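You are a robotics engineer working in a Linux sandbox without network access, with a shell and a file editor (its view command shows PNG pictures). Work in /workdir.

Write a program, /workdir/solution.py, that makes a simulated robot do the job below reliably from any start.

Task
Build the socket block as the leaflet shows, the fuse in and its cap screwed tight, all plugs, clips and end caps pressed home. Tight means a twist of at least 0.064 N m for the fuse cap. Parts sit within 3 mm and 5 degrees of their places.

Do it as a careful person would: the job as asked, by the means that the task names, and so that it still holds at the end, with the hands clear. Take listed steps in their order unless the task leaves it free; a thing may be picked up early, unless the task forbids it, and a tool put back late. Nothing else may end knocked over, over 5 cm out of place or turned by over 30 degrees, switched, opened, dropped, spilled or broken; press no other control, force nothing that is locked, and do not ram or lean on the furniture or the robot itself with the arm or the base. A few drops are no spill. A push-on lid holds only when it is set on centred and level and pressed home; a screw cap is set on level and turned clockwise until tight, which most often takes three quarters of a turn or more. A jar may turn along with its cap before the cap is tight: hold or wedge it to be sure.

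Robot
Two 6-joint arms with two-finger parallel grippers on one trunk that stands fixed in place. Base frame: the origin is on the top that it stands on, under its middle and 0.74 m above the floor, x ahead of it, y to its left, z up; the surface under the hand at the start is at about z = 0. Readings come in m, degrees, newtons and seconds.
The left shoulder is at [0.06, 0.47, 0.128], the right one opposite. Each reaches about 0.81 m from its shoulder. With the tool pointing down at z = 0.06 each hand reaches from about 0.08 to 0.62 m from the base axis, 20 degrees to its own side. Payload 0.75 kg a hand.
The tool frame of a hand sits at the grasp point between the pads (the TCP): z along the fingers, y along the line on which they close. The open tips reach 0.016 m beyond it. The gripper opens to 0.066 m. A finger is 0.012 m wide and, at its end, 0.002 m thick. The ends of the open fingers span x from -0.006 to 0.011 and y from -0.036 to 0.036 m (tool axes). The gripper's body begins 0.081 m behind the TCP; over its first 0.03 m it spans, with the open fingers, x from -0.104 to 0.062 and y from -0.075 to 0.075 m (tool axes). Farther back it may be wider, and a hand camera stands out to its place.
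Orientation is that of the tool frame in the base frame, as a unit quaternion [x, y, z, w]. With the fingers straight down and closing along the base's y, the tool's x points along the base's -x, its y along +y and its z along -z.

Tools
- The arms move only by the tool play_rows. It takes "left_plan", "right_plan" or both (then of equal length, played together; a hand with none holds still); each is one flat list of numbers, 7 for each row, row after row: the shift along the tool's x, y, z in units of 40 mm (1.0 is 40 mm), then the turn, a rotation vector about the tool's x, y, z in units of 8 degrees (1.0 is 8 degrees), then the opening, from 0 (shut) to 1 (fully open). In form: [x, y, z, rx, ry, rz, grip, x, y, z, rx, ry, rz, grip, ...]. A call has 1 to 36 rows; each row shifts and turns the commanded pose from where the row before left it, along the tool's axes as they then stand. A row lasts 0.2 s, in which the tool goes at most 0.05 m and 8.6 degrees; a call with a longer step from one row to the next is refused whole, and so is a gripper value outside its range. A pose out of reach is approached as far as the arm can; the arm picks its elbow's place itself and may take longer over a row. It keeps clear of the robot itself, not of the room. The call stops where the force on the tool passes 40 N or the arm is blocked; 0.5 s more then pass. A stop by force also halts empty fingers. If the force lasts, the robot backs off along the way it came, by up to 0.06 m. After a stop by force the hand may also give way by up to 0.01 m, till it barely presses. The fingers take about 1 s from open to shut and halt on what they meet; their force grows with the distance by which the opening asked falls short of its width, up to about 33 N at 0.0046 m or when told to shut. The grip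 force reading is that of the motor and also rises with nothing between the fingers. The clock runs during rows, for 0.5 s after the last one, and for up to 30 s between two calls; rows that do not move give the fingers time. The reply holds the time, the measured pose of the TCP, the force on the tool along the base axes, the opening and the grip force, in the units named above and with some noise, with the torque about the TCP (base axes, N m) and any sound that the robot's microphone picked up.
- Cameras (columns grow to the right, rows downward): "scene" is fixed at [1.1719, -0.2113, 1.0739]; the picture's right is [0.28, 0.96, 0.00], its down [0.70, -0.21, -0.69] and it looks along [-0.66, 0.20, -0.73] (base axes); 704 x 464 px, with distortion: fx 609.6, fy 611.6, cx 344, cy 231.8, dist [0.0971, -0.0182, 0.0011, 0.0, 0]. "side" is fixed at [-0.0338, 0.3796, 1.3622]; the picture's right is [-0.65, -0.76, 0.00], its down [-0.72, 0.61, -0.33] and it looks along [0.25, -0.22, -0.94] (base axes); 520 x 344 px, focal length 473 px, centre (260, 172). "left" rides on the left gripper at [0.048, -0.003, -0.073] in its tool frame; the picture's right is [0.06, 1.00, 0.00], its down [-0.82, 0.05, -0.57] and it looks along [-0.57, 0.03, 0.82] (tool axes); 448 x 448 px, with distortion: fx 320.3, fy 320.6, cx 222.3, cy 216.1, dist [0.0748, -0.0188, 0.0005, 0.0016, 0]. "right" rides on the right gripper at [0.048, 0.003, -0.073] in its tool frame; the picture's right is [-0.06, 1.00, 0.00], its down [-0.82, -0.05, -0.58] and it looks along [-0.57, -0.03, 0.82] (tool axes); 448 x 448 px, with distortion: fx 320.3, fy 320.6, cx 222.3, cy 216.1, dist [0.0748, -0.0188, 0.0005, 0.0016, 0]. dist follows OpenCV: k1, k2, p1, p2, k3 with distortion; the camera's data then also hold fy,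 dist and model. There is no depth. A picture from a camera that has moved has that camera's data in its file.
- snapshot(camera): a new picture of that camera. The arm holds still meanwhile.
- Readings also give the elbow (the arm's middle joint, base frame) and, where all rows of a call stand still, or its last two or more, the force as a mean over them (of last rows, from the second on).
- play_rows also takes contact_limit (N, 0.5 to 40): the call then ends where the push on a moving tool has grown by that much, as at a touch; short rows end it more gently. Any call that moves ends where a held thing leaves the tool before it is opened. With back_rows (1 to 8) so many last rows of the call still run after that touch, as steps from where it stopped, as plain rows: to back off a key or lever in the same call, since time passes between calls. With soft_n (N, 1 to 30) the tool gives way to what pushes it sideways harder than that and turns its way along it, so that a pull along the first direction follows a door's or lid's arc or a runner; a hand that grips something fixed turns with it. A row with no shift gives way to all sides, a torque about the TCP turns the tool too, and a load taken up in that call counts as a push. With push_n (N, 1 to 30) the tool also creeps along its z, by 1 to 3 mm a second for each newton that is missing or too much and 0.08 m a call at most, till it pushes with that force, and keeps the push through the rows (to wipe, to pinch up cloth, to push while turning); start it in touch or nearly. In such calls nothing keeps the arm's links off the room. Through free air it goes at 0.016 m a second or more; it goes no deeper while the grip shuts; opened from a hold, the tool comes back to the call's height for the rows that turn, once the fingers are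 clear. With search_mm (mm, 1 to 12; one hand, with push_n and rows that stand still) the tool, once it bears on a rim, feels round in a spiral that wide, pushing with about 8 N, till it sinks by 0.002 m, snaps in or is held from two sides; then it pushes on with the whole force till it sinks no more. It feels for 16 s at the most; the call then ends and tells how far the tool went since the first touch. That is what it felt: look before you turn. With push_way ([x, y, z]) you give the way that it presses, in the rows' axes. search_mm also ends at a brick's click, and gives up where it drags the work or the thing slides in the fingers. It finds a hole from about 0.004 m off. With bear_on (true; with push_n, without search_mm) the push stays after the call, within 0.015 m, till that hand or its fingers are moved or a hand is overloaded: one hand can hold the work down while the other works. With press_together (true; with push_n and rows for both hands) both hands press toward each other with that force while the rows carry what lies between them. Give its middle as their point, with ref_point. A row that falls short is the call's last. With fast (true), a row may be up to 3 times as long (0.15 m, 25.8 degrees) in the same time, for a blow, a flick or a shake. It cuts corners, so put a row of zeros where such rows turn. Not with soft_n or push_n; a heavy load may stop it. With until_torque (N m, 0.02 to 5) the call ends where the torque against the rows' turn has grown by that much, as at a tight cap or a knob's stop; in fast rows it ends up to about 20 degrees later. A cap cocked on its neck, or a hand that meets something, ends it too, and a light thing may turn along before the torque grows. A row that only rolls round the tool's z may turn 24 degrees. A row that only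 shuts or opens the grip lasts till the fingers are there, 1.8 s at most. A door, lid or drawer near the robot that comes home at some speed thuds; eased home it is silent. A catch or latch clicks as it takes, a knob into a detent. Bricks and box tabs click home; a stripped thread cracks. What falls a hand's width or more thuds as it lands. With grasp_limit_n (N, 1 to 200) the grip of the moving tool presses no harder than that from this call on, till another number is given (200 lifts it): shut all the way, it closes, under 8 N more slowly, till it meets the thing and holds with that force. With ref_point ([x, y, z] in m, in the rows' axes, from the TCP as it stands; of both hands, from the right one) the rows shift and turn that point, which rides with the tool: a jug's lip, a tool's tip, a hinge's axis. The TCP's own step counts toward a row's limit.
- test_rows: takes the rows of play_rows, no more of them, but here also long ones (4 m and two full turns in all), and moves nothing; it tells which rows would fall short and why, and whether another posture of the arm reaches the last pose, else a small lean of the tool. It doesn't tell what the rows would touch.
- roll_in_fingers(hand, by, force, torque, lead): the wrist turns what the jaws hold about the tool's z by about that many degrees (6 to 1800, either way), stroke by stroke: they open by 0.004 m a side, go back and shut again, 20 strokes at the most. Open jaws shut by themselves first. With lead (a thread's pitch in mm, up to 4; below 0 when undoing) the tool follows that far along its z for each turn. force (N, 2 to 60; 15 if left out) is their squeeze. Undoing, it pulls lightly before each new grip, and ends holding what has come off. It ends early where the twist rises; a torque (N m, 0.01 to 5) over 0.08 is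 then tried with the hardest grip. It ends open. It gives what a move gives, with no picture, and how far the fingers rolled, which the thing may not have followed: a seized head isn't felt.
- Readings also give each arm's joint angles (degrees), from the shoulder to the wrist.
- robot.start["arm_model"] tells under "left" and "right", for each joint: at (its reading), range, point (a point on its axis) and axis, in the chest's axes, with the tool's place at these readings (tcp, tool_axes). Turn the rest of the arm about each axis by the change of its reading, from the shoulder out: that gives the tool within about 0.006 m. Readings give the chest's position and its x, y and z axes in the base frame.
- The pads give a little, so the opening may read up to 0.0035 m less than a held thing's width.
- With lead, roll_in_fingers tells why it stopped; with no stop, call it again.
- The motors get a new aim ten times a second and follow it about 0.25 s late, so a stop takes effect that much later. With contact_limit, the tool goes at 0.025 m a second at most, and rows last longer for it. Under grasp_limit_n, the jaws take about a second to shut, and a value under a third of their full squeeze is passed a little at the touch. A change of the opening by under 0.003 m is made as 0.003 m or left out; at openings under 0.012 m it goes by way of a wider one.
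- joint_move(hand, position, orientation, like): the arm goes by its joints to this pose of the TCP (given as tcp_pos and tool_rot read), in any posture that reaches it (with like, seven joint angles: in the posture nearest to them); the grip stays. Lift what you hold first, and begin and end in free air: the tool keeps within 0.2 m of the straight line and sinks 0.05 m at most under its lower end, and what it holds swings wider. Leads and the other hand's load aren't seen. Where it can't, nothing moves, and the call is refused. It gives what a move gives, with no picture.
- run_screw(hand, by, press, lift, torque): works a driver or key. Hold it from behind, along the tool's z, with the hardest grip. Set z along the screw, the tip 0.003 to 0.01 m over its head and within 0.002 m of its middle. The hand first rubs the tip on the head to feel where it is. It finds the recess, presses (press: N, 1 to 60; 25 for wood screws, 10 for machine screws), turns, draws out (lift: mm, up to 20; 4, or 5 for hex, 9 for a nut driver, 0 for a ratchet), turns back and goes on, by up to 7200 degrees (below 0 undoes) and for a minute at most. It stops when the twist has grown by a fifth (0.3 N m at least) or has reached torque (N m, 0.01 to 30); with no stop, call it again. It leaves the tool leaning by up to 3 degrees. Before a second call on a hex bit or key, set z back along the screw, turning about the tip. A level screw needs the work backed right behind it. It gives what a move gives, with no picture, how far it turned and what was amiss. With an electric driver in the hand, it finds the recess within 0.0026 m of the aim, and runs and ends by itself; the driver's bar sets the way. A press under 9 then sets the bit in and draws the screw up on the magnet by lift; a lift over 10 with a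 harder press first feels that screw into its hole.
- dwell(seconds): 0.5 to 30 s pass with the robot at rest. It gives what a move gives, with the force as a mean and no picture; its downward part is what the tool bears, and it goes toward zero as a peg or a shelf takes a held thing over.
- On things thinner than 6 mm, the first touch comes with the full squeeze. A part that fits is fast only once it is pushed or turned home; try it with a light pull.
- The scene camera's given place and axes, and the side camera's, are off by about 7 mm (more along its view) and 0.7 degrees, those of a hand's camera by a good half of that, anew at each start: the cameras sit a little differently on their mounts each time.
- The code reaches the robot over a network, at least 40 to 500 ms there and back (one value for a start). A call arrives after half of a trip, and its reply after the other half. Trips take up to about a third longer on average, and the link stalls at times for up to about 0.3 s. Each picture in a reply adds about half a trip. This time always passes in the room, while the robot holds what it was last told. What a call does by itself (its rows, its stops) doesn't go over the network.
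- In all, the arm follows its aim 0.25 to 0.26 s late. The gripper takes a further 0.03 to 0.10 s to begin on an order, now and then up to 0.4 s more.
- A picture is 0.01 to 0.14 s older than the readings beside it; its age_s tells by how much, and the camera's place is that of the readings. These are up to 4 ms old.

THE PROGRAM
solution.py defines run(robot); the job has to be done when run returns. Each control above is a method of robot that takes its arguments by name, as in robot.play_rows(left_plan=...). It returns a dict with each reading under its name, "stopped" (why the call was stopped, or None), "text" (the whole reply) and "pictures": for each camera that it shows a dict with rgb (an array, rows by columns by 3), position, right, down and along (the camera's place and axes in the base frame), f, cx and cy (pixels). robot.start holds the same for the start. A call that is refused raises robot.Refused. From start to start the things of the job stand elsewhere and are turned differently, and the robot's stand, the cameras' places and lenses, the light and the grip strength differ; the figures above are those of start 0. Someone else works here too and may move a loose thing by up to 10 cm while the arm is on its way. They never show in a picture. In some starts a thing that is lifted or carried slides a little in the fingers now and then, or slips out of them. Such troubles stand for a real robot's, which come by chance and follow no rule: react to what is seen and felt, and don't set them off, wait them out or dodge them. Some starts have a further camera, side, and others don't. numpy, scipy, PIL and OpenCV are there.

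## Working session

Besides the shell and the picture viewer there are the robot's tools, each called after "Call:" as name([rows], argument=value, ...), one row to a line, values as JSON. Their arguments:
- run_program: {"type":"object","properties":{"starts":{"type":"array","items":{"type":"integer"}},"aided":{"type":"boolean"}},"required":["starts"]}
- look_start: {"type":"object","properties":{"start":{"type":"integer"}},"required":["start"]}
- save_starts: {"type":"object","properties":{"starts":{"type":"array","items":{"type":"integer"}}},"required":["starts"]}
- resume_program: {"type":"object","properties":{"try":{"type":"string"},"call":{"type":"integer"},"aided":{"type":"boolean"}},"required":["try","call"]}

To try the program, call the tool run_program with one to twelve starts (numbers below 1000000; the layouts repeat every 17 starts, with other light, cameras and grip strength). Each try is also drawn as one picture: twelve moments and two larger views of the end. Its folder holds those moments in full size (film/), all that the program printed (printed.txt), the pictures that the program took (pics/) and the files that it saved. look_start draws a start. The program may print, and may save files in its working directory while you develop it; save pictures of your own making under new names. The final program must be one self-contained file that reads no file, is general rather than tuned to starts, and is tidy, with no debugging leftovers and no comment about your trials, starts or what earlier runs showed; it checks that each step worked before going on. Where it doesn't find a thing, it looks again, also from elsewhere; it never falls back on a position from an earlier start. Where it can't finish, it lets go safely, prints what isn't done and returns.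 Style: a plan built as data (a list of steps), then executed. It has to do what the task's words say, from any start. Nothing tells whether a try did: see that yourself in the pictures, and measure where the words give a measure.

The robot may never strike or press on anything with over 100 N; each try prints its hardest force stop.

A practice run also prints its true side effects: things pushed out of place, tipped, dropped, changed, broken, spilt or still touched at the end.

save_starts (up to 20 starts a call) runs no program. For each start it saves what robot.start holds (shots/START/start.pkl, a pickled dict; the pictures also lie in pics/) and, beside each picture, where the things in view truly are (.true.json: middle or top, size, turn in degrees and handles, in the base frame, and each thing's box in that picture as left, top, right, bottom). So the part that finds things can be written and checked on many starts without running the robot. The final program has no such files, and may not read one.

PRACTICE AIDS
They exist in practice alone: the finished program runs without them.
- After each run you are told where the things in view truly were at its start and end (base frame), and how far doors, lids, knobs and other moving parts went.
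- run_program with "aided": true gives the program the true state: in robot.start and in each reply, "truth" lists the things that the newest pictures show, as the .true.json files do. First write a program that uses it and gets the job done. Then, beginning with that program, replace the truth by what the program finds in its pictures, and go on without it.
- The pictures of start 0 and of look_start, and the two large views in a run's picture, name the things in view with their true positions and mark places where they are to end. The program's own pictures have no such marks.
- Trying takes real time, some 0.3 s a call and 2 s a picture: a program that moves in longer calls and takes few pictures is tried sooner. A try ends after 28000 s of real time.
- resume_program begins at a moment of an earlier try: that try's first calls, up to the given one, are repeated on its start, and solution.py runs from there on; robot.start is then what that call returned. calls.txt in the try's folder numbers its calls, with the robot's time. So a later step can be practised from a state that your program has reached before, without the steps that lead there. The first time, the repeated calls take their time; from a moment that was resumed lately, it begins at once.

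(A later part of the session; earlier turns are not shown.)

```bash
cd /workdir && cat src/k_job.py
```

```text
# ---------------------------------------------------------------- the job

NEEDS = {"press": Needs(8, 58), "slide": Needs(25, 52), "drop": Needs(45, 30), "screw": Needs(4, 40)}


class Step(collections.namedtuple("Step", "action part carrier place aside clear", defaults=(None, None, 0.0, 12.0))):
    """One step: place is the part's final pose in its carrier's frame; it comes from clear above, and from aside along the rail."""

    @property
    def key(self):
        return self.part, self.place[1, 3]


def seat(x, y, z, yaw):
    return shift(x, y, z) @ turn(EZ, yaw)


MODULES = ("switch module", "white outlet", "grey outlet", "red outlet", "charger module", "data module")
PLAN = [
    Step("find", "kit"),
    Step("press", "end cap", "rail", seat(0, 160.3, 33.9, 90), 2.5, 14),
    *(Step("slide", name, "rail", seat(0, 125 - 50 * k, 38, -90)) for k, name in enumerate(MODULES)),
    Step("press", "end cap", "rail", seat(0, -160.3, 33.9, 90), -2.5, 14),
    Step("drop", "fuse", "switch module", FUSE_SEATED),
    Step("screw", "fuse cap", "switch module", seat(10.2, 0, 30, 0)),
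    Step("press", "clip", "rail", seat(47, 75, 27.9, 90)),
    Step("press", "clip", "rail", seat(47, -75, 27.9, 90)),
    Step("press", "outlet tester", "white outlet", seat(0, 0, 41, 90)),
    Step("press", "plug timer", "grey outlet", seat(0, 0, 37.1, 90)),
    Step("press", "phone charger", "red outlet", seat(0, 0, 38.8, 90)),
    Step("press", "purple stick", "charger module", seat(-12, 0, 40, 90)),
    Step("press", "pink stick", "charger module", seat(12, 0, 36.8, 90)),
    Step("press", "teal stick", "data module", seat(-12, 0, 38.6, 90)),
    Step("press", "white stick", "data module", seat(12, 0, 42.7, 90)),
]
# The parts, in the order in which they are easiest to tell from one another.
KIT = ("red outlet", "charger module", "data module", "outlet tester", "switch module", "white outlet", "grey outlet", "plug timer", "end cap",
       "end cap", "phone charger", "teal stick", "pink stick", "purple stick", "white stick", "clip", "clip", "fuse cap", "fuse")
TRACK, MOUTH = seat(0, 0, 38, -90), -175.1
ON_TRACK, IN_SEAT = spread(1.0, 2.0, 0.3, 0.3, 0.3, 1.2), spread(1.5, 1.5, 2.5, 2, 2, 2)
MISSES = np.stack(np.meshgrid(np.arange(-4, 4.1, 0.2), np.arange(-4, 4.1, 0.2), indexing="ij"), -1)
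CAP_GRASP = pose(DOWN, (0, 0, 14.2)) @ shift(x=-1.5)
# The twist in N m that the wrist must read for the cap to count as tight, the joint's own friction included.
TIGHT = 0.135
WIGGLE = np.array([(0, 0, 0, 1.5 * np.cos(a), 0.6 * np.sin(a), 1.5 * np.sin(a)) for a in np.arange(8) * np.pi / 2] + [np.zeros(6)])


def alike(kind, T):
    """The poses that are the same as T to this kind of part."""
    return [T @ turn(EZ, spin) @ pose(S) for S in kind.same for spin in (range(0, 360, 30) if kind.is_round else (0,))]


def nearest(kind, T, other):
    """The pose that is the same as T to this kind of part, and turned most like another."""
    T = min(alike(kind, T), key=lambda A: norm(gap(A, other)[3:]))
    return T @ turn(EZ, heading((inv(T) @ other)[:3, 0])) if kind.is_round else T


class Job(Hands):
    """The steps of the leaflet. Each action looks how far its step has got, and does what is left."""

    def __init__(self, robot):
        super().__init__(robot)
        self.parts = [Part(name) for name in KIT]
        self.named("fuse").T = FUSE_STORED
        self.chosen, self.pops, self.unheard = {}, 0, 0

    def named(self, name):
        return next((part for part in self.parts if part.name == name), None)

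    def home(self, step):
        return (self.rail if step.carrier == "rail" else self.named(step.carrier).T) @ step.place

    def choose(self, step):
        """The part for a step: of the loose ones of its kind, the one that is easiest to bring."""
        if step.key not in self.chosen:
            parts = [part for part in self.parts if part.name == step.part and part not in self.chosen.values()]
            goals = alike(parts[0].kind, self.home(step))
            costs = [1e3 if part.T is None or len(parts) == 1 else Planner(self, part, goals, NEEDS[step.action]).plan()[0] for part in parts]
            part = self.chosen[step.key] = parts[int(np.argmin(costs))]
            part.carrier, part.place = self.named(step.carrier), step.place
        return self.chosen[step.key]

    def error(self, step):
        """How far a step's part is from its home: across, in height, and in turn; and the whole step to it."""
        part = self.choose(step)
        error = gap(part.T, nearest(part.kind, self.home(step), part.T))
        return norm(error[:2]), error[2], norm(error[3:]), error

    def is_in(self, step, P):
        """Whether the tip of the step's part is in its slot with the part at this pose."""
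        kind = KINDS[step.part]
        tip, home = (0, 0, -kind.half[2] - kind.tip * (not kind.is_round)), nearest(kind, self.home(step), P)
        error = apply(P, tip) - apply(home, tip)
        return norm(error[:2]) < 5.5 - 2 * kind.is_round and -4 < error[2] < 0.72 * kind.tip and norm(gap(P, home)[3:]) < 25

    def recall(self, step):
        """The step's part; one that was lost is searched for, and may turn out to be in its place."""
        part = self.choose(step)
        if part.T is None and self.holder(part) is None:
            self.observe(part)
            _, height, turned, error = self.error(step)
            if part.kind.stands:
                part.placed = abs(error[0]) < 3.5 and abs(height) < 3 and turned < 8 and MOUTH < part.T[1, 3] < 135
            else:
                part.placed = self.is_in(step, part.T)
        return part

    def refit(self, part, views):
        """Fits a part that sits in the block to pictures; returns whether they show it."""
        if part.kind.stands:
            y = (part.place if part.fast else inv(self.rail) @ part.T)[1, 3]
            cov, starts = ON_TRACK, [self.rail @ shift(y=y + dy) @ TRACK for dy in ((0, -1.5, 1.5) if part.fast else (0, -3.5, 3.5, -7, 7))]
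        else:
            cov, starts = IN_SEAT, [shift(0, y, z) @ part.T for y, z in ((0, 0), (0, 4), (0, -4), (3, 0), (-3, 0))]
        evidences, blockers = self.evidence(part, views)
        found = max((Sighting(part.kind, T, evidences, blockers, (6, 4, 3, 2), cov).node for T in starts),
                    key=lambda node: node.support - node.expected * (0.4 + 0.008 * norm(gap(node.T, starts[0])[:3])))
        log("measure", part.name, gap(found.T, part.T), f"edges {found.share:.2f}/{found.expected:.0f}", "at", (inv(self.rail) @ found.T)[:3, 3], f"{heading(found.T[:3, 0]):.1f}", "rail", gap(self.rail, np.eye(4))[[0, 1, 5]])
        shots("measure", views, [(part.kind.shape, found.T)])
        if found.share < 0.62 or part.fast and norm(gap(found.T, starts[0])[:2]) > 4:
            return False
        change = found.T @ inv(part.T)
        for other in self.resting():
            if other is part or other.placed and other.carrier is part:
                other.T = change @ other.T
        return True

    def measure(self, part):
        """Looks at a part that sits in the block, from more sides if need be; returns whether it is there."""
        for views in self.circle(part.T[:3, 3], 190, (-50, 50, 0, 110)):
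            if len(views) > 1 and self.refit(part, views):
                return True
        return False

    def check(self, step):
        """Measures how far a placed part is from its home; raises if it is neither seen there nor known to be fast."""
        part = self.choose(step)
        if not self.measure(part) and not part.fast:
            part.lose(part.T)
            raise Trouble(f"the {part.name} is not in its place")
        log("RESULT", part.name, part.fast, self.error(step)[3])
        return self.error(step)

    def find(self, _):
        self.find_loose()

    def aim(self, step):
        """Brings a part over its home and measures it there with both cameras; returns the arm and the part's goal."""
        part = self.choose(step)
        if part.carrier and self.holder(part) is None:
            self.measure(part.carrier)
        for _ in range(3):
            arm, goal = self.fetch(part, alike(part.kind, self.home(step)), NEEDS[step.action])
            self.carry(arm, shift(z=part.kind.tip + step.clear) @ goal)
            views = self.watch(arm)
            self.inspect(arm, views, exact=True)
            if part.carrier:
                self.refit(part.carrier, views)
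            goal = nearest(part.kind, self.home(step), arm.load)
            if norm(gap(goal, arm.load)[3:]) < 25 and not np.isnan(arm.solve(goal @ part.grasp)).any():
                return arm, goal
        raise Trouble(f"the {part.name} does not come to lie right in a hand")

    def enter(self, arm, T, forces, aside=0.0):
        """Feels for the opening over the tool's pose T, and raises if there is none; the part comes down from aside."""
        chance, part, snaps = np.exp(-0.5 * (MISSES ** 2).sum(-1) / 0.8 ** 2), arm.held, arm.snaps
        depth = part.kind.tip
        arm.follow(arm.line(shift(0, aside, gap(arm.tool, T)[2]) @ T, 10))
        arm.follow(arm.line(shift(0, aside, depth + 3) @ T, 10))
        for _ in range(10):
            best = np.unravel_index(cv2.GaussianBlur(chance, (0, 0), 3).argmax(), chance.shape)
            rim = shift(*MISSES[best], depth) @ T
            if not arm.settle(shift(z=1.8) @ rim, 0.4, 6, (1, 1, 3)):
                break
            log("  hover", MISSES[best], gap(arm.tool, shift(z=depth) @ T))
            for k, force in enumerate(forces):
                arm.follow([arm.solve(shift(z=min(gap(arm.tool, rim)[2], 0.5) - 1.5) @ rim)], force=-force * EZ)
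                error = gap(arm.tool, shift(z=depth) @ T)
                log("  feel", force, error, arm.reply[arm.hand + "_ft_force"])
                if error[2] < -max(2.8, 0.3 * depth * (not part.kind.is_round)) or arm.snaps > snaps:
                    return
                if k >= 3 and error[2] > -1.5:
                    break
            chance *= 1 - 0.85 * np.exp(-0.5 * ((MISSES - error[:2]) ** 2).sum(-1) / 0.6 ** 2)
            arm.follow(arm.line(shift(z=2.5 - error[2]) @ arm.tool), force=np.zeros(3))
        part.leads *= 0.3
        raise Trouble(f"the {part.name} finds no way into its place")

    def push(self, arm, T, snaps):
        """Presses straight down to the tool's pose T, harder wherever it sticks, until more than these snaps are heard."""
        T, force, relief = pose(T, (*arm.tool[:2, 3], T[2, 3])), 10.0, np.zeros(3)
        for _ in range(18):
            before = gap(arm.tool, T)
            drift = before[:3] * (1, 1, 0)
            if arm.snaps > snaps or force > 34 or before[2] < -3 or norm(drift) > 3.2:
                break
            q = arm.solve(shift(z=before[2]) @ T)
            back = -3 * unit(drift) * max(norm(drift) - 0.5, 0)
            if arm.bear_down(q + WIGGLE if force > 23 else [q], back + relief - force * EZ):
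                break
            felt = self.calibration.base[:3, :3] @ arm.reply[arm.hand + "_ft_force"]
            log("  push", round(force), gap(arm.tool, T), felt, relief[:2], f"bend {q[2]:.0f}")
            relief += 0.6 * felt * (1, 1, 0) * (norm(felt) > 29) * np.clip(1 - 6 / norm(felt[:2]), 0, 1)
            force += 3.3 * (before[2] - gap(arm.tool, T)[2] < 2)
        arm.relax()
        return arm.snaps > snaps

    def tamp(self, step):
        """Presses a part that stands in its place home with the shut fingertips; returns whether it snapped."""
        part = self.choose(step)
        top = part.T[:3, 3] + part.kind.shape.hi[:, 2].max() * EZ
        tools = np.array([pose(rot(EZ, yaw) @ DOWN, top) @ shift(-PAD_MIDDLE, 0, -TIP) for yaw in range(0, 360, 15)])
        ends = shift(z=-max(self.error(step)[1], 0)) @ tools
        room = room_of(ends, np.zeros(len(ends)), 0.0, self.obstacles(but=[part]))
        q = np.array([arm.solve(shift(z=20) @ tools) for arm in self.arms])
        cost = posture_cost(q) + strain(q, NEEDS["press"]) + np.where(room > 0.5, 0.5 * np.maximum(6 - room, 0), np.inf)
        if not np.isfinite(cost.min()):
            raise Trouble(f"no hand can press the {part.name} home")
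        a, k = np.unravel_index(cost.argmin(), cost.shape)
        arm, snaps = self.arms[a], self.arms[a].snaps
        self.park(arm.partner)
        arm.grip(0)
        self.travel(arm, q[a, k], 2)
        self.glance(arm)
        arm.follow(arm.line(shift(z=3) @ tools[k]))
        arm.settle(shift(z=2) @ tools[k], 0.5, 5, (1, 1, 3))
        arm.follow(arm.line(shift(z=-0.5) @ tools[k]), force=-3 * EZ)
        log("tamp", part.name, arm.hand, gap(arm.tool, tools[k]))
        snapped = self.push(arm, ends[k], snaps)
        part.T = shift(z=min(gap(arm.tool, tools[k])[2], 0)) @ part.T
        self.withdraw(arm)
        return snapped

    def leave(self, step, arm):
        """Lets go of a part in its slot, where a pull would lift the light rail; raises if the pictures show it outside."""
        part = arm.held
        if not part.fast:
            self.inspect(arm, [self.glance(a) for a in (arm, arm.partner) if not a.parked], exact=True)
            log("seen", gap(arm.load, nearest(part.kind, self.home(step), arm.load)))
            if not self.is_in(step, arm.load):
                raise Trouble(f"the {part.name} does not go in")
        part.placed, part.retries = True, 0
        self.release(arm)

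    def press(self, step):
        part = self.recall(step)
        if not part.placed:
            arm, goal = self.aim(step)
            snaps = arm.snaps
            self.enter(arm, goal @ part.grasp, (0, 2, 4, 7, 10, 13), step.aside)
            part.fast = self.push(arm, goal @ part.grasp, snaps)
            log("pressed", part.name, part.fast, gap(arm.load, goal))
            self.leave(step, arm)
        while part.placed:
            across, height, _, _ = self.check(step)
            if part.carrier and across > 2 and self.measure(part.carrier):
                height = self.check(step)[1]
            if part.fast and height < 2.2 + min(part.retries, 2):
                return
            if part.retries >= 4 or not (part.fast or self.is_in(step, part.T)):
                part.placed = part.fast
                break
            part.retries += 1
            part.fast |= self.tamp(step) or self.error(step)[1] < 1.2
        raise Trouble(f"the {part.name} does not go home")

    def drop(self, step):
        part = self.recall(step)
        if not part.placed:
            arm, goal = self.aim(step)
            T = goal @ part.grasp
            self.enter(arm, T, (0, 1, 2, 3, 3, 3))
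            for force in (1, 2, 3, 4):
                if gap(arm.tool, T)[2] > 2:
                    arm.follow(arm.line(T, 4), force=-force * EZ)
                    log("  sink", force, gap(arm.tool, T))
            part.fast = gap(arm.tool, T)[2] < 2.5
            self.leave(step, arm)
            part.T = goal
        self.measure(part.carrier)
        across, height, _, _ = self.check(step)
        if not part.fast and (across > 2.5 or height > 3):
            part.placed = False
            raise Trouble(f"the {part.name} is not down in its holder")

    def orbit(self, arm, home, degrees, force=None):
        """Turns the tool clockwise round the cap's axis; returns the twist that the wrist is left with, in N m."""
        part = arm.held
        P = shift(z=max(arm.load[2, 3] - home[2, 3] - 0.5 * (force is not None), -0.5)) @ nearest(part.kind, home, arm.load)
        tools = [P @ turn(EZ, -a) @ part.grasp for a in np.linspace(0, degrees, int(abs(degrees) / 7) + 2)[1:]]
        if arm.follow(self.calibration.solve(arm, np.array(tools)), 2, force):
            raise Trouble(f"the {arm.hand} hand met something")
        return -arm.reading[:3, 2] @ arm.reply[arm.hand + "_moment"]

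    def stroke(self, arm, home, way):
        """Turns the cap as far as the wrist rolls, clockwise if way is 1, and grips it anew; returns whether it was tight."""
        part, taut = arm.held, [False]
        while way * arm.q[5] < 135 + 25 * taut[-1]:
            degrees = way * (6 if taut[-1] else 20)
            twist = self.orbit(arm, home, degrees, -2 * EZ)
            log("  twist", round(twist, 2), gap(arm.load, home)[:3])
            part.turned += degrees
            taut.append(way > 0 and twist > TIGHT)
            if sum(taut[-4:]) >= 3:
                return True
        arm.relax()
        P = shift(z=np.clip(arm.load[2, 3] - home[2, 3], 0, 3)) @ nearest(part.kind, home, arm.tool @ inv(CAP_GRASP))
        arm.grip(arm.width + 9)
        part.grasp = CAP_GRASP
        arm.follow(arm.line(P @ CAP_GRASP))
        self.orbit(arm, home, -150 * way - arm.q[5])
        P = pose(nearest(part.kind, home, arm.load), P[:3, 3])
        arm.settle(P @ CAP_GRASP, 0.6)
        arm.grip(0)
        part.grasp = pinched(part.kind, inv(P) @ arm.tool)
        return False

    def set_on(self, step):
        """Sets the cap level on its neck; returns the arm that holds it."""
        arm, goal = self.aim(step)
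        T = goal @ arm.held.grasp
        arm.follow(arm.line(shift(z=9) @ T, 5))
        arm.settle(shift(z=7) @ T, 0.4, 8, (1, 1, 3))
        for force in (0, 2, 4):
            arm.follow(arm.line(T, 3), force=-force * EZ)
        log("set on", gap(arm.load, goal))
        if gap(arm.load, goal)[2] > 6:
            arm.held.leads *= 0.3
            raise Trouble(f"the {arm.held.name} does not go on its neck")
        arm.held.placed, arm.held.turned = True, 0
        return arm

    def screw(self, step):
        part = self.recall(step)
        if part.placed:
            self.check(step)
        arm = self.retake(part, part.T, NEEDS["screw"]) if part.placed else self.set_on(step)
        try:
            tight = any(self.stroke(arm, self.home(step), 1) for _ in range(8))
        except Slip:
            part.T, part.placed = shift(z=1) @ self.home(step), True
            raise
        if not tight or part.turned < 270:
            for _ in range(2 if tight else 5):
                self.stroke(arm, self.home(step), -1)
            part.placed = False
            raise Trouble(f"the {part.name} does not take its thread")
        arm.relax()
        self.release(arm)
        part.T, part.fast, part.retries = self.home(step), True, part.retries + 1
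        self.measure(part.carrier)
        across, height, _, _ = self.check(step)
        if max(across - 0.8, height) > 1.2 + part.retries:
            raise Trouble(f"the {part.name} is not down on its neck")

    def retake(self, part, goal, needs, later=None):
        """Takes a part that sits in the block in a grasp that serves up to the goal; returns the arm."""
        cost, arm, grasp = Holds(self, part, grasps_of(part.kind), [goal], needs, later).direct()
        log("direct", cost, arm.hand)
        if not np.isfinite(cost):
            raise Trouble(f"no hand can take hold of the {part.name}")
        self.take(arm, part, grasp)
        return arm

    def along(self, arm):
        """Where the module in the hand is, across the rail and along it."""
        return (inv(self.rail) @ arm.load)[:2, 3]

    def on_rail(self, arm, x, y, z=-0.5):
        return self.rail @ shift(x, y, z) @ TRACK @ arm.held.grasp

    def advance(self, arm, x, y, force):
        """Slides the module in the hand over the floor of the rail; returns by how much it lags."""
        way = np.sign(y - self.along(arm)[1])
        stopped = arm.follow(arm.line(self.on_rail(arm, x, y), 7), 1, way * force * EY - 1.5 * EZ)
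        log("  slide to", round(y, 1), round(x, 1), force, gap(arm.tool, self.on_rail(arm, x, y, 0)), arm.reply[arm.hand + "_ft_force"])
        if stopped or gap(arm.tool, self.on_rail(arm, x, y, 0))[2] > 4:
            raise Trouble(f"the {arm.held.name} is jammed")
        return way * (y - self.along(arm)[1])

    def regrasp(self, arm):
        """Lets the module lie down flat on the pad, and takes it anew."""
        part = arm.held
        arm.relax()
        arm.grip(arm.width + 6)
        level = self.rail @ shift(*self.along(arm)) @ turn(EZ, heading((inv(self.rail) @ arm.load)[:3, 1])) @ TRACK
        found = Sighting(part.kind, level, *self.evidence(part, [self.glance(arm)]), (8, 5, 3, 2), spread(2, 2, 0.1, 0.1, 0.1, 2))
        arm.grip(0)
        before, part.grasp = part.grasp, pinched(part.kind, inv(found.T) @ arm.tool)
        log("regrasp", found, gap(inv(part.grasp), inv(before)), f"width {arm.width:.1f}", "rail", gap(self.rail, np.eye(4))[[0, 1, 5]], f"bend {arm.q[2]:.0f}")

    def thread(self, arm):
        """Feels for the way under the rail's lips, and raises if there is none."""
        offsets, part = MISSES[:, 0, 0], arm.held
        chance = np.exp(-0.5 * (offsets / 0.8) ** 2)
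        for _ in range(10):
            x = offsets[np.convolve(chance, np.hanning(9), "same").argmax()]
            arm.follow(arm.line(self.on_rail(arm, x, MOUTH - 3.5, 2)))
            arm.settle(self.on_rail(arm, x, MOUTH - 3.5, 1.5), 0.35, 6, (1, 3, 3))
            for force in (0.5, 2, 3):
                if gap(arm.tool, self.on_rail(arm, x, MOUTH, 0))[2] > 0.3:
                    arm.follow(arm.line(self.on_rail(arm, x, MOUTH - 3, -1)), force=-force * EZ)
            tried = self.along(arm)[0]
            log("  on pad", round(x, 1), gap(arm.tool, self.on_rail(arm, 0, MOUTH, 0)))
            if self.advance(arm, x, MOUTH + 6, 0.5) < 4.5 and self.advance(arm, x, MOUTH + 11, 1) < 5:
                return
            chance *= 1 - 0.85 * np.exp(-0.5 * ((offsets - tried) / 0.45) ** 2)
            self.advance(arm, self.along(arm)[0], MOUTH - 4, 0.5)
        part.placed = self.along(arm)[1] > MOUTH
        self.release(arm)
        raise Trouble(f"the {part.name} does not go under the rail's lips")

    def shove(self, arm, end):
        """Slides the module in the hand along the rail, as far towards the end as the arm goes with ease, and lets it go."""
        stops = np.linspace(self.along(arm)[1], end, 60)
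        tools = np.array([self.on_rail(arm, 0, y) for y in stops])
        bends = np.nan_to_num(arm.solve(np.array([tools, tools @ shift(z=-30)]))[..., 2]).min(0)
        end = end if bends.min() > min(28, bends[0] - 2) else stops[np.cumsum(bends < min(34, bends[0] - 1)) == 0][-1]
        force = 1.0
        while force < 4.3 and self.along(arm)[1] < end - 0.8:
            here = self.along(arm)[1]
            lag = self.advance(arm, 0, min(end, here + 25), force)
            force += 0.7 * (lag > 3.5 or end - here < 4.5)
        arm.relax()
        self.release(arm)

    def slide(self, step):
        part, end = self.recall(step), step.place[1, 3] + 1
        for _ in range(6):
            if part.placed:
                lag = 1 - self.check(step)[3][1]
                if lag < 1.7:
                    part.fast = True
                    return
                arm = self.retake(part, shift(y=min(lag, 60)) @ part.T, NEEDS["slide"], self.home(step))
            else:
                arm, entry = self.fetch(part, [self.rail @ shift(y=MOUTH - 9) @ TRACK], NEEDS["slide"], self.home(step))
                self.lower(arm, entry)
                part.placed = True
                self.regrasp(arm)
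            if self.along(arm)[1] < MOUTH + 1:
                self.thread(arm)
            self.shove(arm, end)
        raise Trouble(f"the {part.name} does not slide home")

    def recover(self):
        """Lifts the hands clear after a step went wrong; what is in its place is let go first."""
        for arm in sorted(self.arms, key=lambda a: -a.tool[2, 3]):
            if arm.held is not None and arm.held.placed:
                self.release(arm)
            elif not arm.parked and arm.tool[2, 3] < 130:
                arm.follow(arm.line(shift(z=30) @ arm.tool, 6), force=np.zeros(3))

    def perform(self, step):
        """Tries a step until it is done; returns what stands in its way if it cannot be."""
        failures, trouble = 0, None
        for _ in range(20):
            try:
                if trouble:
                    self.recover()
                for arm in self.arms:
                    if arm.held is not None and failures in (3, 5):
                        self.set_aside(arm)
                getattr(self, step.action)(step)
                return None
            except Exception as caught:
                log("TROUBLE", repr(caught), "" if isinstance(caught, Trouble) else __import__("traceback").format_exc())
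                trouble = caught
                failures += not isinstance(caught, Slip)
            if failures == 8:
                break
        return trouble

    def mend(self, done):
        """Presses parts home again if one was heard to pop out and not to snap back, the likeliest first."""
        arm, pressed = self.arms[0], [step for step in done[::-1] if step.action == "press"]
        popped, self.pops = arm.sounds["pop"] > self.pops, arm.sounds["pop"]
        for step in sorted(pressed, key=lambda s: s.part != "end cap") if popped else ():
            if arm.snaps + self.unheard < len(pressed):
                log("MEND", step.part, dict(arm.sounds))
                part = self.choose(step)
                part.fast, part.retries = False, 0
                trouble = self.perform(step)
                if trouble:
                    return trouble
        self.unheard = len(pressed) - arm.snaps
        return None

    def clear(self):
        """Leaves what the hands hold on the table, and takes them away from the block."""
            self.recover()
        for arm in self.arms:
            if arm.held is not None:
                    self.set_aside(arm)
        for arm in self.arms:
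                self.park(arm)


def run(robot):
    job = Job(robot)
    for k, step in enumerate(PLAN):
        log("=== step", k - 1, step.part, "t", job.arms[0].reply["time"])
        trouble = job.perform(step) or job.mend(PLAN[:k + 1])
        log("saved", save(job, f"s{k - 1}"), dict(job.arms[0].sounds))
        if trouble:
            log("FAILED", step.part, trouble)
            job.clear()
            print(f"Stopped because {trouble}. Not done:", ", ".join(f"{left.action} {left.part}" for left in PLAN[k:]))
            return
    job.clear()
    print("The socket block is built.")
```

```bash
cd /workdir && cat src/h_cell.py src/g_find.py
```

```text
# ---------------------------------------------------------------- the work cell: seeing and moving

# Where the left camera looks (x, y) and which way it faces; the right one mirrors that.
SURVEY = ((180, 420, 150), (120, 180, 120), (-120, 180, 90), (0, 180, 60), (-60, 300, 0), (-120, 90, 0), (0, 420, -60),
          (180, 420, -90), (-120, 420, -90), (60, 150, -90), (120, 300, -180))
RAIL_PLAY = np.array([1.6, 1.4, 0.6])


@functools.lru_cache(maxsize=None)
def gripper_skin(width, sweep=0.0):
    """Points on the gripper, and the room that each needs beyond the fingertips'."""
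    solids = make_gripper(width, sweep)
    spacings = (4, 13, 4, 13, 22, 18, 40)
    skins = [solid.skin(spacing) for solid, spacing in zip(solids, spacings)]
    return np.concatenate(skins), np.concatenate([np.full(len(s), min(0.4 * (d - 4), 7)) for s, d in zip(skins, spacings)])


class Part:
    """One part of the kit: T is its pose where it rests, grasp the tool's pose in its frame while it is held.

    leads tells how strongly the pictures so far speak against each other way round that it might lie.
    It is placed once it is in its slot, and fast once it is home there.
    """

    def __init__(self, name):
        self.name, self.kind = name, KINDS[name]
        self.T = self.grasp = self.last = self.carrier = self.place = None
        self.placed = self.fast = False
        self.leads = np.zeros(len(self.kind.lookalikes))
        self.failures, self.retries, self.turned = [], 0, 0

    @property
    def body(self):
        return self.kind.shape, self.T

    def solids(self):
        return [solid.at(self.T) for solid in self.kind.shape.solids]

    def lose(self, T):
        """Notes that the part was last at T and is no longer known to be anywhere."""
        self.last, self.T, self.leads = T[:3, 3], None, 0 * self.leads
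        self.placed = self.fast = False


class Cell:
    """Both arms, and what is known of the table."""

    def __init__(self, robot):
        self.robot = robot
        self.calibration = Calibration(find_base(View(robot.start["pictures"]["scene"])))
        self.arms = [Arm(robot, hand, self.calibration) for hand in HANDS]
        self.arms[0].partner, self.arms[1].partner = self.arms[::-1]
        self.rail = np.eye(4)
        self.parts = []
        self.white = dict.fromkeys(HANDS)
        self.clutter = make_surroundings() + [solid.at(self.calibration.base) for solid in make_robot_feet()]

    def resting(self, but=()):
        return [part for part in self.parts if part.T is not None and part not in but]

    def obstacles(self, arm=None, but=()):
        """All that stands on the table, and the other arm if one is named."""
        solids = BOARD.solids + [solid.at(self.rail) for solid in RAIL.solids] + self.clutter
        return sum((part.solids() for part in self.resting(but)), solids + (arm.partner.solids() if arm else []))

    def bodies(self, but=()):
        """The parts, at rest or in a hand, as (shape, pose)."""
        held = [(arm.held.kind.shape, arm.load) for arm in self.arms if arm.held is not None and arm.held not in but]
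        return [part.body for part in self.resting(but)] + held

    def room(self, arm, path, solids):
        """The clearance of the hand and its load at each of the joint angles."""
        points, pad = gripper_skin(round(max(arm.width, arm.opening)))
        if arm.held is not None:
            load = apply(inv(arm.held.grasp), arm.held.kind.skin)
            points, pad = np.r_[points, load], np.r_[pad, np.zeros(len(load))]
        return np.where(arm.chain.allows(path), (clearance(apply(arm.place(path), points), solids) - pad).min(-1), -1)

    def detours(self, arm, tools, many):
        """Yields stops to go by between two poses of the tool, the plainest first."""
        yield []
        for lift in (25, 60, 110, 170):
            a, b = (arm.solve(shift(z=tools[:, 2, 3].max() + lift - T[2, 3]) @ T) for T in tools)
            yield from ([a], [b], [a, b])
        (a, b), rest = arm.solve(tools @ shift(z=-60)), self.rest(arm)
        yield from ([a], [b], [a, b], [rest], [a, rest], [rest, b], [a, rest, b])
        for steps in np.random.default_rng(0).uniform((-90, -90, 0), (90, 90, 150), (150 * many, 2, 3)):
            yield [arm.solve(shift(*step) @ T @ shift(z=-25)) for step, T in zip(steps, tools)]

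    def route(self, arm, goal, margin=14, many=False):
        """Stops of a free way from the arm's joints to the goal's, or None."""
        solids = self.obstacles(arm)
        ends = np.array([arm.q, goal])
        tools = arm.place(ends)
        wanted = np.minimum(self.room(arm, ends, solids) - 1, margin)
        for vias in self.detours(arm, tools, many):
            stops = [arm.q, *vias, goal]
            if not np.isnan(stops).any():
                path = arm.spaced(stops, 16, 7)
                away = np.linalg.norm(arm.place(path)[:, None, :3, 3] - tools[:, :3, 3], axis=2)
                if (self.room(arm, path, solids) > np.minimum((wanted + 0.15 * away).min(1), margin)).all():
                    return stops
        return None

    def travel(self, arm, goal, still=1):
        """Takes an arm to joint angles through free air; the other arm makes way if it can."""
        if np.isnan(goal).any():
            raise Trouble(f"the {arm.hand} arm does not reach")
        for _ in range(2):
            if arm.calls > 10:
                arm.regain_aim()
            stops, other = self.route(arm, goal), arm.partner
            if stops is None and not other.parked and other.held is None and self.route(other, self.rest(other)):
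                self.park(other)
                stops = self.route(arm, goal)
            stops = stops or self.route(arm, goal, 14, True) or self.route(arm, goal, 5, True)
            if stops is None:
                raise Trouble(f"no free way for the {arm.hand} arm")
            if arm.follow(arm.spaced(stops), still):
                raise Trouble(f"the {arm.hand} arm met something")
            if np.abs(arm.q - goal).max() < 4:
                return
            log("ADRIFT", arm.hand, arm.q - goal)
            arm.calls = np.inf
        raise Trouble(f"the {arm.hand} arm does not get where it is sent")

    def rest(self, arm):
        return np.array([-22.0 * arm.side, -88, 80, 0, 98, 0])

    def park(self, arm):
        if not arm.parked:
            self.travel(arm, self.rest(arm), 0)
            arm.parked = True

    def register(self, view, guess=None, wide=False):
        """Fits the picture's camera to the board and the rail, from what the readings lead one to expect."""
        node, H = self.calibration.camera(view.arm, view.q)
        blockers = self.bodies()
        if wide:
            guess = find_camera(view, node.T, node.cov, [(BOARD, np.eye(4)), (RAIL, self.rail)], blockers).T
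        node.T = node.T if guess is None else guess
        node.rail = Node(self.rail, spread(0.4, 0.4, 0.01, 0.01, 0.01, 0.12))
        fit([(view, node, BOARD, Node(np.eye(4))), (view, node, RAIL, node.rail)], (6, 4, 3, 2), blockers)
        error = gap(node.T, node.prior)
        node.surprise = float(np.sqrt(error @ node.info @ error))
        node.trusted = node.support > 25 and node.share > 0.45 and node.surprise < 6
        return node, H

    def recapture(self, view):
        """Registers a picture on the guess that the board has been pushed; None if that does not explain it."""
        cov = self.calibration.cov.copy()
        self.calibration.loosen(8, 1.0)
        node, H = self.register(view, wide=True)
        log("recapture", node, gap(node.T, node.prior))
        if node.trusted and node.share > 0.6:
            return node, H
        self.calibration.cov = cov
        return None

    def locate(self, view, guess=None):
        """Sets the picture's camera pose, and learns from it."""
        node, H = self.register(view)
        if guess is not None:
            node = max(node, self.register(view, guess)[0], key=lambda n: n.support * n.trusted)
        elif node.expected > 150 and not node.trusted:
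            node, H = self.recapture(view) or (node, H)
        if node.trusted:
            self.calibration.learn(node, H)
        if node.trusted and guess is None and node.rail.share > 0.5:
            x, y, yaw = np.clip(gap(node.rail.T, np.eye(4))[[0, 1, 5]], -RAIL_PLAY, RAIL_PLAY)
            self.rail = shift(x, y) @ turn(EZ, yaw)
        view.node, view.pose = node, node.T if node.trusted else node.prior
        return view

    def develop(self, view):
        self.white[view.arm.hand] = paint(view, self.rail, self.clutter, self.white[view.arm.hand])
        return view

    def calibrate(self, views):
        """Finds the arms' errors from pictures of which no camera pose is known yet, the clearest first."""
        found = [(view, self.register(view, wide=True)[0]) for view in views]
        found.sort(key=lambda pair: -pair[1].share * min(pair[1].support, 300))
        for view, node in found:
            self.locate(view, node.T)
        for _ in range(2):
            self.calibration.forget()
            for view, _ in found:
                self.locate(view, view.pose)

    def sights(self, arm, point, distance, leans):
        """Joint angles that show the point above the fingertips, with the ways that the camera faces and the tool's leans."""
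        ray = apply(arm.mount, distance * unit(np.array([0, -0.28, 1])))
        bearings, leans = np.array(list(itertools.product(range(-180, 180, 10), leans))).T
        T = np.tile(np.eye(4), (len(leans), 1, 1))
        T[:, :3, :3] = spins(2, bearings) @ spins(1, -leans) @ DOWN
        T[:, :3, 3] = point - T[:, :3, :3] @ ray
        q = arm.solve(T)
        reached = ~np.isnan(q).any(1)
        return q[reached], bearings[reached], leans[reached]

    def look_from(self, arm, choices):
        """A picture from the first of these joint angles that is free, or None."""
        solids = self.obstacles(arm)
        for q in itertools.islice((q for q in choices if self.room(arm, q, solids) > 14), 25):
            if self.route(arm, q) is not None:
                self.travel(arm, q, 2)
                return arm.snap()
        return None

    def look(self, arm, point, distance, bearing, lean=0):
        arm.opening = OPEN
        q, bearings, leans = self.sights(arm, np.asarray(point, float), distance, (0, 15, -15, 30, 45))
        return self.look_from(arm, q[np.argsort(np.abs(wrap(bearings - bearing)) + 3 * np.abs(leans - lean))])

    def survey(self):
        """Pictures of the whole table from both hands."""
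        views = []
        for arm in self.arms:
            self.park(arm.partner)
            views += filter(None, [self.look(arm, (x, y * arm.side, BOARD_TOP), 340, bearing * arm.side, -15) for x, y, bearing in SURVEY])
            self.park(arm)
        self.calibrate(views)
        return [self.develop(view) for view in views]

    def find_all(self, parts, views):
        for part in parts:
            found = search(part.kind, views, self.bodies())
            part.T = found.T if found and found.quality > 1.3 else None
        for part in parts:
            if part.T is not None:
                known = self.bodies([part])
                evidences = clearest([Evidence(view, part.kind.colour, known) for view in views], part.T[:3, 3], norm(part.kind.half), 8)
                part.T = identify(part.kind, part.T, evidences, [*known, (BOARD, np.eye(4))]).T


# ---------------------------------------------------------------- finding parts

# A tint is (log red/green, log blue/green, log brightness) in a picture that is balanced on the board's wood.
# A colour runs through three tints, from shade to glare, with a spread in hue and one in brightness.
COLOURS = {
    "table": ((-0.1, -0.12, 4.8), (-0.1, -0.11, 5.1), (-0.1, -0.11, 5.25), 0.03, 0.12),
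    "board": ((0.24, -0.31, 4.5), (0.23, -0.32, 4.84), (0.22, -0.32, 4.95), 0.03, 0.12),
    "pine": ((0.27, -0.49, 4.12), (0.19, -0.39, 5.08), (0.13, -0.28, 5.3), 0.03, 0.12),
    "metal": ((0.03, -0.05, 4.7), (0, 0, 5.4), (-0.06, 0.09, 5.66), 0.03, 0.12),
    "seam": ((-0.1, -0.11, 4.9), (0.2, -0.3, 4.8), (0.02, -0.04, 5.3), 0.04, 0.25),
    "black": ((0.19, -0.24, 3.56), (0, 0, 4.17), (0.02, -0.02, 4.54), 0.035, 0.2),
    "grey": ((0.07, -0.09, 4.14), (0.02, -0.04, 4.7), (-0.01, 0, 5.12), 0.03, 0.12),
    "white": ((0.08, -0.12, 4.86), (0.01, -0.04, 5.4), (-0.02, 0, 5.55), 0.03, 0.12),
    "cream": ((0.11, -0.24, 4.71), (0.04, -0.14, 5.35), (0.02, -0.1, 5.45), 0.03, 0.2),
    "red": ((1.01, -0.38, 4.04), (0.89, -0.11, 4.8), (0.35, -0.05, 5.11), 0.05, 0.15),
    "blue": ((-0.16, 0.28, 3.99), (-0.42, 0.43, 4.77), (-0.09, 0.18, 5.05), 0.035, 0.17),
    "green": ((-0.38, -0.49, 3.94), (-0.48, -0.36, 4.74), (-0.17, -0.17, 5.1), 0.04, 0.13),
    "yellow": ((0.22, -1.58, 4.69), (0.17, -1.12, 4.96), (0.14, -0.7, 5.16), 0.035, 0.25),
    "orange": ((0.74, -1.17, 3.86), (0.54, -0.65, 4.49), (0.42, -0.43, 4.9), 0.045, 0.3),
    "purple": ((0.31, 0.18, 4.2), (0.35, 0.52, 4.3), (0.24, 0.47, 4.9), 0.035, 0.16),
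    "pink": ((0.56, 0, 4.5), (0.6, 0.13, 4.75), (0.42, 0.16, 5.3), 0.035, 0.14),
    "teal": ((-0.8, -0.08, 4.2), (-0.7, 0, 4.8), (-0.35, -0.01, 5.05), 0.04, 0.16),
}
GROUNDS = ("table", "board", "pine", "metal", "seam")
SEAM, CLUTTER = 4, 5
BINS = np.array([(-1.5, 0.03, 100), (-1.8, 0.03, 90), (2.8, 0.14, 21)])


def tints(rgb):
    rgb = rgb + 8
    return np.log(np.stack([rgb[..., 0] / rgb[..., 1], rgb[..., 2] / rgb[..., 1], rgb.mean(-1)], -1))


@functools.lru_cache(maxsize=None)
def density(colour):
    """How likely each bin is for a colour."""
    grid = np.stack(np.meshgrid(*(lo + step * (np.arange(n) + 0.5) for lo, step, n in BINS), indexing="ij"), -1).reshape(-1, 3)
    shade, plain, glare, hue, brightness = COLOURS[colour]
    sigmas, total = np.array([hue, hue, brightness]), 0
    for mean in [*np.linspace(shade, plain, 5), *np.linspace(plain, glare, 5)]:
        d2 = (((grid - mean) / sigmas) ** 2).sum(1)
        total = total + (1 + d2 / 8) ** -5.5 + 0.015 * (1 + d2 / 48) ** -5.5
    return (0.1 * total / sigmas.prod()).astype(np.float32)


@functools.lru_cache(maxsize=None)
def evidence_table(colour):
    """From -1 to 1 for each ground and bin: how much a pixel speaks for a part of this colour."""
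    own = density(colour)
    rest = 0.15 * np.max([density(c) for c in COLOURS if c != colour and c not in GROUNDS], axis=0) + 1.0
    table, board, pine, metal, seam = (density(ground) for ground in GROUNDS)
    rows = []
    for behind in (table, board + 0.1 * pine, pine + 0.1 * board, metal, seam + 0.3 * (table + board + pine)):
        rows.append((own - 2 * behind - 0.4 * rest) / (own + 2 * behind + rest))
    return np.array(rows + [np.minimum(rows[0], 0.2) * 0.5], np.float32)


def silhouette(view, solid, mask, value):
    """Paints a solid's outline into the mask."""
    points = solid.points
    if norm(solid.hi - solid.lo) > 120:
        points = np.concatenate([np.linspace(a, b, 12) for a, b in itertools.combinations(points, 2)])
< truncated lines 300-331 >
        self.view, self.colour = view, colour
        self.open = view.free.copy()
        for shape, T in (*known, *view.blockers):
            for solid in shape.solids:
                silhouette(view, solid.at(T), self.open, 0)
        self.map = evidence_table(colour)[view.ground, view.bins] * (self.open > 0)

    def outline(self):
        """A copy of the view whose picture is the evidence."""
        view = copy.copy(self.view)
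        view.image = cv2.merge([cv2.GaussianBlur(100 * (1 + evidence_table(self.colour)[view.ground, view.bins]), (0, 0), 1.0)] * 3)
        return view

    def seen(self, point, radius):
        """The share of a ball round the point that the picture shows."""
        ring = point + radius * np.array([(0, 0, 0), (1, 0, 0), (-1, 0, 0), (0, 1, 0), (0, -1, 0)]) @ self.view.pose[:3, :3].T
        pixels, depth = self.view.project(ring)
        return float((self.view.shows(pixels) & (depth > 30)).mean())

    def cover(self, shape, T):
        """The sum of evidence within the body's outline, and the outline's area, in square millimetres."""
        mask = np.zeros(self.map.shape, np.uint8)
        for solid in shape.solids:
            silhouette(self.view, solid.at(T), mask, 1)
        scale = (self.view.project(T[:3, 3])[1] / self.view.f[0]) ** 2
        return scale * float(self.map[mask > 0].sum()), scale * float((mask & self.open).sum())


SEARCH = np.stack(np.meshgrid(np.arange(-280, 330, 4.0), np.arange(-540, 552, 4.0), (8, 18, 30, 46, 75), indexing="ij"), -1)


def likely_spots(kind, evidences, count):
    """Places where several pictures agree on the part's colour, the strongest first."""
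    total, weight = np.zeros(SEARCH.shape[:3], np.float32), np.zeros(SEARCH.shape[:3], np.float32)
    radius = 0.5 * np.sort(kind.half)[:2].mean()
    for e in evidences:
        if e.view.spots is None:
            pixels, depth = e.view.project(SEARCH)
            index = np.flatnonzero(e.view.shows(pixels) & (depth > 50) & (depth < 480))
            e.view.spots = index.astype(np.int32), pixels.reshape(-1, 2)[index].astype(np.float32), float(np.median(np.r_[depth.ravel()[index], 300]))
        index, pixels, depth = e.view.spots
        if len(index):
            blurred = cv2.GaussianBlur(np.dstack([e.map, e.open.astype(np.float32)]), (0, 0), radius * e.view.f[0] / depth)
            values = e.view.sample(pixels, blurred)
            total.ravel()[index] += values[:, 0]
            weight.ravel()[index] += values[:, 1]
    merit = total / (weight + 1.0)
    flat, spots = merit.max(2), []
    for _ in range(count):
        i, j = np.unravel_index(flat.argmax(), flat.shape)
        if flat[i, j] < -0.05 + 0.15 * bool(spots):
            break
        spots.append(SEARCH[i, j, merit[i, j].argmax()])
        cv2.circle(flat, (int(j), int(i)), int((kind.half.max() + 8) / 4), -1, -1)
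    return spots


def clearest(evidences, point, radius, count):
    """The pictures that show a place best, from differing sides."""
    rated = [(e.seen(point, radius) ** 2 / norm(e.view.pose[:3, 3] - point), e, unit(e.view.pose[:3, 3] - point)) for e in evidences]
    rated, chosen = [r for r in rated if r[0] > 0.3 / 600], []
    while rated and len(chosen) < count:
        best = max(rated, key=lambda r: r[0] * min([1] + [0.3 + 2 * norm(r[2] - c[2]) for c in chosen]))
        chosen.append(best)
        rated = [r for r in rated if r is not best]
    return [c[1] for c in chosen]


@functools.lru_cache(maxsize=None)
def box_attitudes():
    """Orientations of a box that differ in outline, and which of them lie flat on a face."""
    ups = [(EX, True), (EY, True), (EZ, True)]
    for k in np.arange(40) + 0.5:
        z, a = k / 40, np.pi * (k * 0.618 % 1)
        ups.append((np.array([np.sqrt(1 - z * z) * np.cos(a), np.sqrt(1 - z * z) * np.sin(a), z]), False))
    for (a, b), tilt in itertools.product(itertools.permutations(np.eye(3), 2), (14, 30)):
        ups.append((np.cos(np.radians(tilt)) * a + np.sin(np.radians(tilt)) * b, False))
    found = [(rot(EZ, yaw) @ axes(up, (0.3, 0.5, 0.8)).T, flat) for up, flat in ups for yaw in (range(0, 180, 10) if flat else range(0, 360, 20))]
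    return np.array([f[0] for f in found]), np.array([f[1] for f in found])


def rough_poses(kind, evidences, spot, count):
    """Poses of the part's body near a spot whose outlines best cover its colour in the pictures."""
    turns, flat = box_attitudes()
    pitch = max(1.2, norm(kind.half) / 11)
    inner, outer = int(norm(kind.half) / pitch) + 1, 9
    cells = pitch * np.array(list(itertools.product(range(-inner, inner + 1), repeat=2)), np.float32)
    offsets = pitch * np.array(list(itertools.product(range(-5, 6), range(-5, 6), range(-5, 6))))
    total = np.zeros((len(turns), len(offsets)), np.float32)
    for e in evidences:
        frame = axes(spot - e.view.pose[:3, 3], EY)
        line = pitch * np.arange(-inner - outer, inner + outer + 1)
        plane = spot + line[:, None, None] * frame[:, 0] + line[None, :, None] * frame[:, 1]
        pixels, depth = e.view.project(plane)
        patch = e.view.sample(pixels, cv2.GaussianBlur(e.map, (0, 0), 0.4 * pitch * e.view.f[0] / depth.mean()))
        windows = np.lib.stride_tricks.sliding_window_view(patch, (2 * inner + 1,) * 2).reshape(-1, len(cells))
        edges = (frame.T @ turns)[:, :2] * kind.half
        normals = np.stack([-edges[:, 1], edges[:, 0]], -1)
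        widths = np.abs(normals @ edges).sum(2) + 1e-6
        inside = (np.abs((normals / widths[:, :, None]).astype(np.float32) @ cells.T) <= 1).all(1)
        i, j = np.clip(np.round(offsets @ frame[:, :2] / pitch).astype(int) + outer, 0, 2 * outer).T
        total += (inside.astype(np.float32) @ windows.T)[:, i * (2 * outer + 1) + j]
    lowest = spot[2] + offsets[:, 2] - (np.abs(turns[:, 2]) @ kind.half)[:, None]
    total = np.where(lowest > -pitch, total * np.where(flat, 1.04, 1.0)[:, None], -np.inf)
    merits, poses = total.max(1), []
    for k in np.argsort(-merits)[:150]:
        boxy = turns[k] * kind.half ** 2 @ turns[k].T
        if all(norm(boxy - other) > 0.12 * norm(kind.half) ** 2 * max(np.ptp(kind.half) / kind.half.max(), 0.1) for other, _ in poses):
            poses.append((boxy, pose(turns[k], spot + offsets[total[k].argmax()])))
        if len(poses) == count:
            break
    return [T for _, T in poses]


LOOSE, FLAT = spread(5, 5, 5, 10, 10, 10), spread(5, 5, 0.1, 0.1, 0.1, 10)
SURE = 10


def mark_contrast(kind, T, view, blockers):
    """How much brighter the bright points of the part's mark are than the dark ones, or 0 where they do not show."""
    points, eye = apply(T, kind.mark.reshape(-1, 3)), view.pose[:3, 3]
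    pixels = view.project(points)[0]
    facing = unit(eye - points[0]) @ T[:3, 2] * np.sign(kind.mark[0, 0, 2])
    if facing < 0.3 or not view.shows(pixels).all() or hidden(points, eye, blockers).any():
        return 0.0
    mark, opposite = view.sample(pixels).reshape(2, -1).mean(1) + 8
    return float(np.clip(np.log(mark / opposite), -0.3, 0.3))


class Sighting:
    """A pose of a part, fitted to pictures and rated by them."""

    def __init__(self, kind, T, evidences, blockers, spans=(3, 2), cov=LOOSE):
        self.kind, self.node = kind, Node(T, cov)
        self.traces = fit([(e.view, Node(e.view.pose), kind.shape, self.node) for e in evidences], spans, blockers)
        self.T = self.node.T
        covers = np.array([e.cover(kind.shape, self.T) for e in evidences])
        self.fill = 0.4 if kind.colour == "metal" else covers[:, 0].sum() / max(covers[:, 1].sum(), 1)
        self.edges = self.node.share
        self.quality = self.fill + 2 * self.edges
        self.merit = self.node.support - 0.4 * self.node.expected + 0.04 * covers[:, 0].sum()
        if kind.mark is not None:
            self.merit += 60 * sum(mark_contrast(kind, self.T, e.view, blockers) for e in evidences)


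def outlined(kind, T, evidences, blockers):
    """The pose at which the part's body best follows the border of its colour."""
    node = Node(T, LOOSE)
    fit([(e.outline(), Node(e.view.pose), kind.hull, node) for e in evidences], (6, 4, 3), blockers)
    return node


def resting(kind, T):
    """The pose at which the part lies flat on the board or the table, if that is near T."""
    k = np.abs(T[2, :3]).argmax()
    up = T[:3, k] * np.sign(T[2, k])
    level = min((0.0, BOARD_TOP), key=lambda z: abs(z + kind.half[k] - T[2, 3]))
    if angle_between(up, EZ) < 12 and abs(level + kind.half[k] - T[2, 3]) < 4:
        return pose(rotv(unit(np.cross(up, EZ)) * angle_between(up, EZ)) @ T[:3, :3], (*T[:2, 3], level + kind.half[k]))
    return None


def refined(kind, T, evidences, blockers, spans=(3, 2)):
    """A sighting near T; one that lies flat is preferred where it explains the pictures as well."""
    free = Sighting(kind, T, evidences, blockers, spans)
    flat = resting(kind, free.T)
    if flat is not None:
        flat = Sighting(kind, flat, evidences, blockers, spans, FLAT)
        if flat.merit > free.merit - 0.03 * free.node.expected:
            return flat
    return free


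def weigh(kind, merits):
    """The best of the ways round that a part may lie, and its lead over each way as counted from it."""
    best, ways = int(np.argmax(merits)), kind.lookalikes
    others = [next((m for m, S in zip(merits, ways) if kind.agree(ways[best] @ R, S)), -np.inf) for R in ways]
    return best, np.minimum(merits[best] - np.array(others), 2 * SURE)


def is_sure(leads):
    return np.min(leads[1:], initial=np.inf) >= SURE


def identify(kind, T, evidences, blockers, leads=0):
    """The likeliest way round that the part lies in this place, given the leads of T over the other ways so far."""
    tries = [Sighting(kind, T @ pose(R), evidences, blockers, (4, 3) if np.abs(np.abs(R) @ kind.half - kind.half).max() > 1 else (3,))
             if not kind.stands or R[2, 2] > 0 or abs(T[2, 2]) < 0.8 else None for R in kind.lookalikes]
    best, leads = weigh(kind, np.array([s.merit if s else -np.inf for s in tries]) - leads)
    found = refined(kind, tries[best].T, evidences, blockers)
    found.leads = leads
    return found


def examine(kind, evidences, spot, blockers):
    """The best sighting of a part near a spot."""
    chosen = clearest(evidences, spot, norm(kind.half), 5)
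    if len(chosen) < 2:
        return None
    nodes = [outlined(kind, T, chosen, blockers) for T in rough_poses(kind, chosen, spot, 4)]
    best = max(nodes, key=lambda n: sum(e.cover(kind.hull, n.T)[0] for e in chosen) * (0.5 + n.share))
    return identify(kind, best.T, chosen, blockers)


def fuse_likeness(views, centres, axis):
    """From 0 to 1: how much the pictures show, at each of the centres, a short pale rod or the top of one that stands."""
    stands = abs(axis[2]) > 0.8
    if stands:
        inner, across = np.tile(16 * axis * np.sign(axis[2]), (4, 1)), np.array([rot(EZ, a) @ EX for a in (0, 45, 90, 135)])
    else:
        inner, across = np.outer((-13, -6, 0, 6, 13, -20.5, 20.5), axis), unit(np.cross(axis, EZ))
    probes = np.stack([inner, inner - 5.7 * across, inner + 5.7 * across], 1)
    total, count = np.zeros(len(centres)), np.full(len(centres), 0.5)
    for view in views:
        seen = np.flatnonzero(view.shows(view.project(centres)[0]))
        if len(seen):
            rgb = view.sample(view.project(centres[seen, None, None] + probes)[0])
            ridge = np.minimum(2.5 * np.linalg.norm(rgb[:, :, :1] - rgb[:, :, 1:], axis=-1).min(-1) / (rgb.mean((2, 3)) + 60), 1)
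            form = 0.7 * ridge.mean(1) ** 2 if stands else ridge[:, :5].mean(1) - 0.7 * ridge[:, 5:].mean(1)
            total[seen] += form * paleness(view, rgb[:, 1:4, 0].mean(1))
            count[seen] += 1
    return total / count


def paleness(view, rgb):
    return np.exp(-0.5 * ((tints(view.balance * rgb)[:, :2] - (0.02, -0.06)) ** 2).sum(1) / 0.09 ** 2)


def fuse_guesses(views, solids):
    """Poses in which the fuse may lie or stand on the solids or the table, the likeliest first."""
    plane = np.stack(np.meshgrid(np.arange(-280, 330, 2.0), np.arange(-540, 552, 2.0), 0), -1).reshape(-1, 3)
    places = np.concatenate([level[np.abs(clearance(level, solids, 7) - 3.5) < 1.8] for level in (plane + z * EZ for z in np.arange(3, 70, 2.5))])
    guesses = []
    for rise, top, count, ways in ((0, 0, 8, [rot(EZ, a) @ EX for a in range(0, 180, 15)]), (13, 29, 40, [EZ])):
        pixels = (view.project(places + top * EZ)[0] for view in views)
        votes = sum(view.shows(p) * np.sign(paleness(view, view.sample(p)) - 0.2) for view, p in zip(views, pixels))
        centres = places[votes > 1] + rise * EZ
        for axis in ways:
            merits = fuse_likeness(views, centres, axis)
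            guesses += [(merits[k], pose(axes(axis, (1, 1, 1)), centres[k])) for k in np.argsort(-merits)[:count]]
    return [T for _, T in sorted(guesses, key=lambda guess: -guess[0])]


def search_fuse(kind, views, known):
    """The best sighting of the fuse, which is too thin to be found by its colour, or None."""
    blockers = [*known, (BOARD, np.eye(4)), (RAIL, np.eye(4))]
    solids, evidences = [solid.at(T) for shape, T in blockers for solid in shape.solids], [Evidence(view, kind.colour) for view in views]
    labels = [apply(T, np.array([0, y, 22])) for shape, T in known for y in (-17, 17)]
    found = []

    def possible(T, taken):
        core = apply(T, np.outer(np.linspace(-13, 13, 7), EZ))
        return clearance(core, solids).min() > 0.5 and all(norm(T[:3, 3] - place) > 6 for place in labels + taken)

    def sighted(T, blockers, spans):
        chosen = clearest(evidences, T[:3, 3], 16, 5)
        if len(chosen) > 1:
            sighting = Sighting(kind, T, chosen, blockers, spans)
            sighting.quality = 2 * sighting.edges + fuse_likeness(views, sighting.T[None, :3, 3], sighting.T[:3, 2])[0] - 0.5
            yield sighting

    for T in fuse_guesses(views, solids):
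        if len(found) < 14 and possible(T, [s.T[:3, 3] for s in found if s.quality < 1.1]):
            found += [s for s in sighted(T, (), (4, 3, 2)) if possible(s.T, [])]
    for T in [FUSE_STORED] + [T @ FUSE_SEATED for shape, T in known if shape is KINDS["switch module"].shape]:
        found += [s for s in sighted(T, blockers, (3, 2)) if norm(gap(T, s.T)[:2]) < 2]
    return max(found, key=lambda s: s.quality, default=None)


def search(kind, views, known):
    """The best sighting of a part that is none of the known bodies, or None."""
    if kind is KINDS["fuse"]:
        return search_fuse(kind, views, known)
    evidences = [Evidence(view, kind.colour, known) for view in views]
    best = None
    for spot in likely_spots(kind, evidences, 4):
        found = examine(kind, evidences, spot, [*known, (BOARD, np.eye(4))])
        if found and (best is None or found.quality > best.quality):
            best = found
        if best and best.quality > 2.1:
            break
    return best
```

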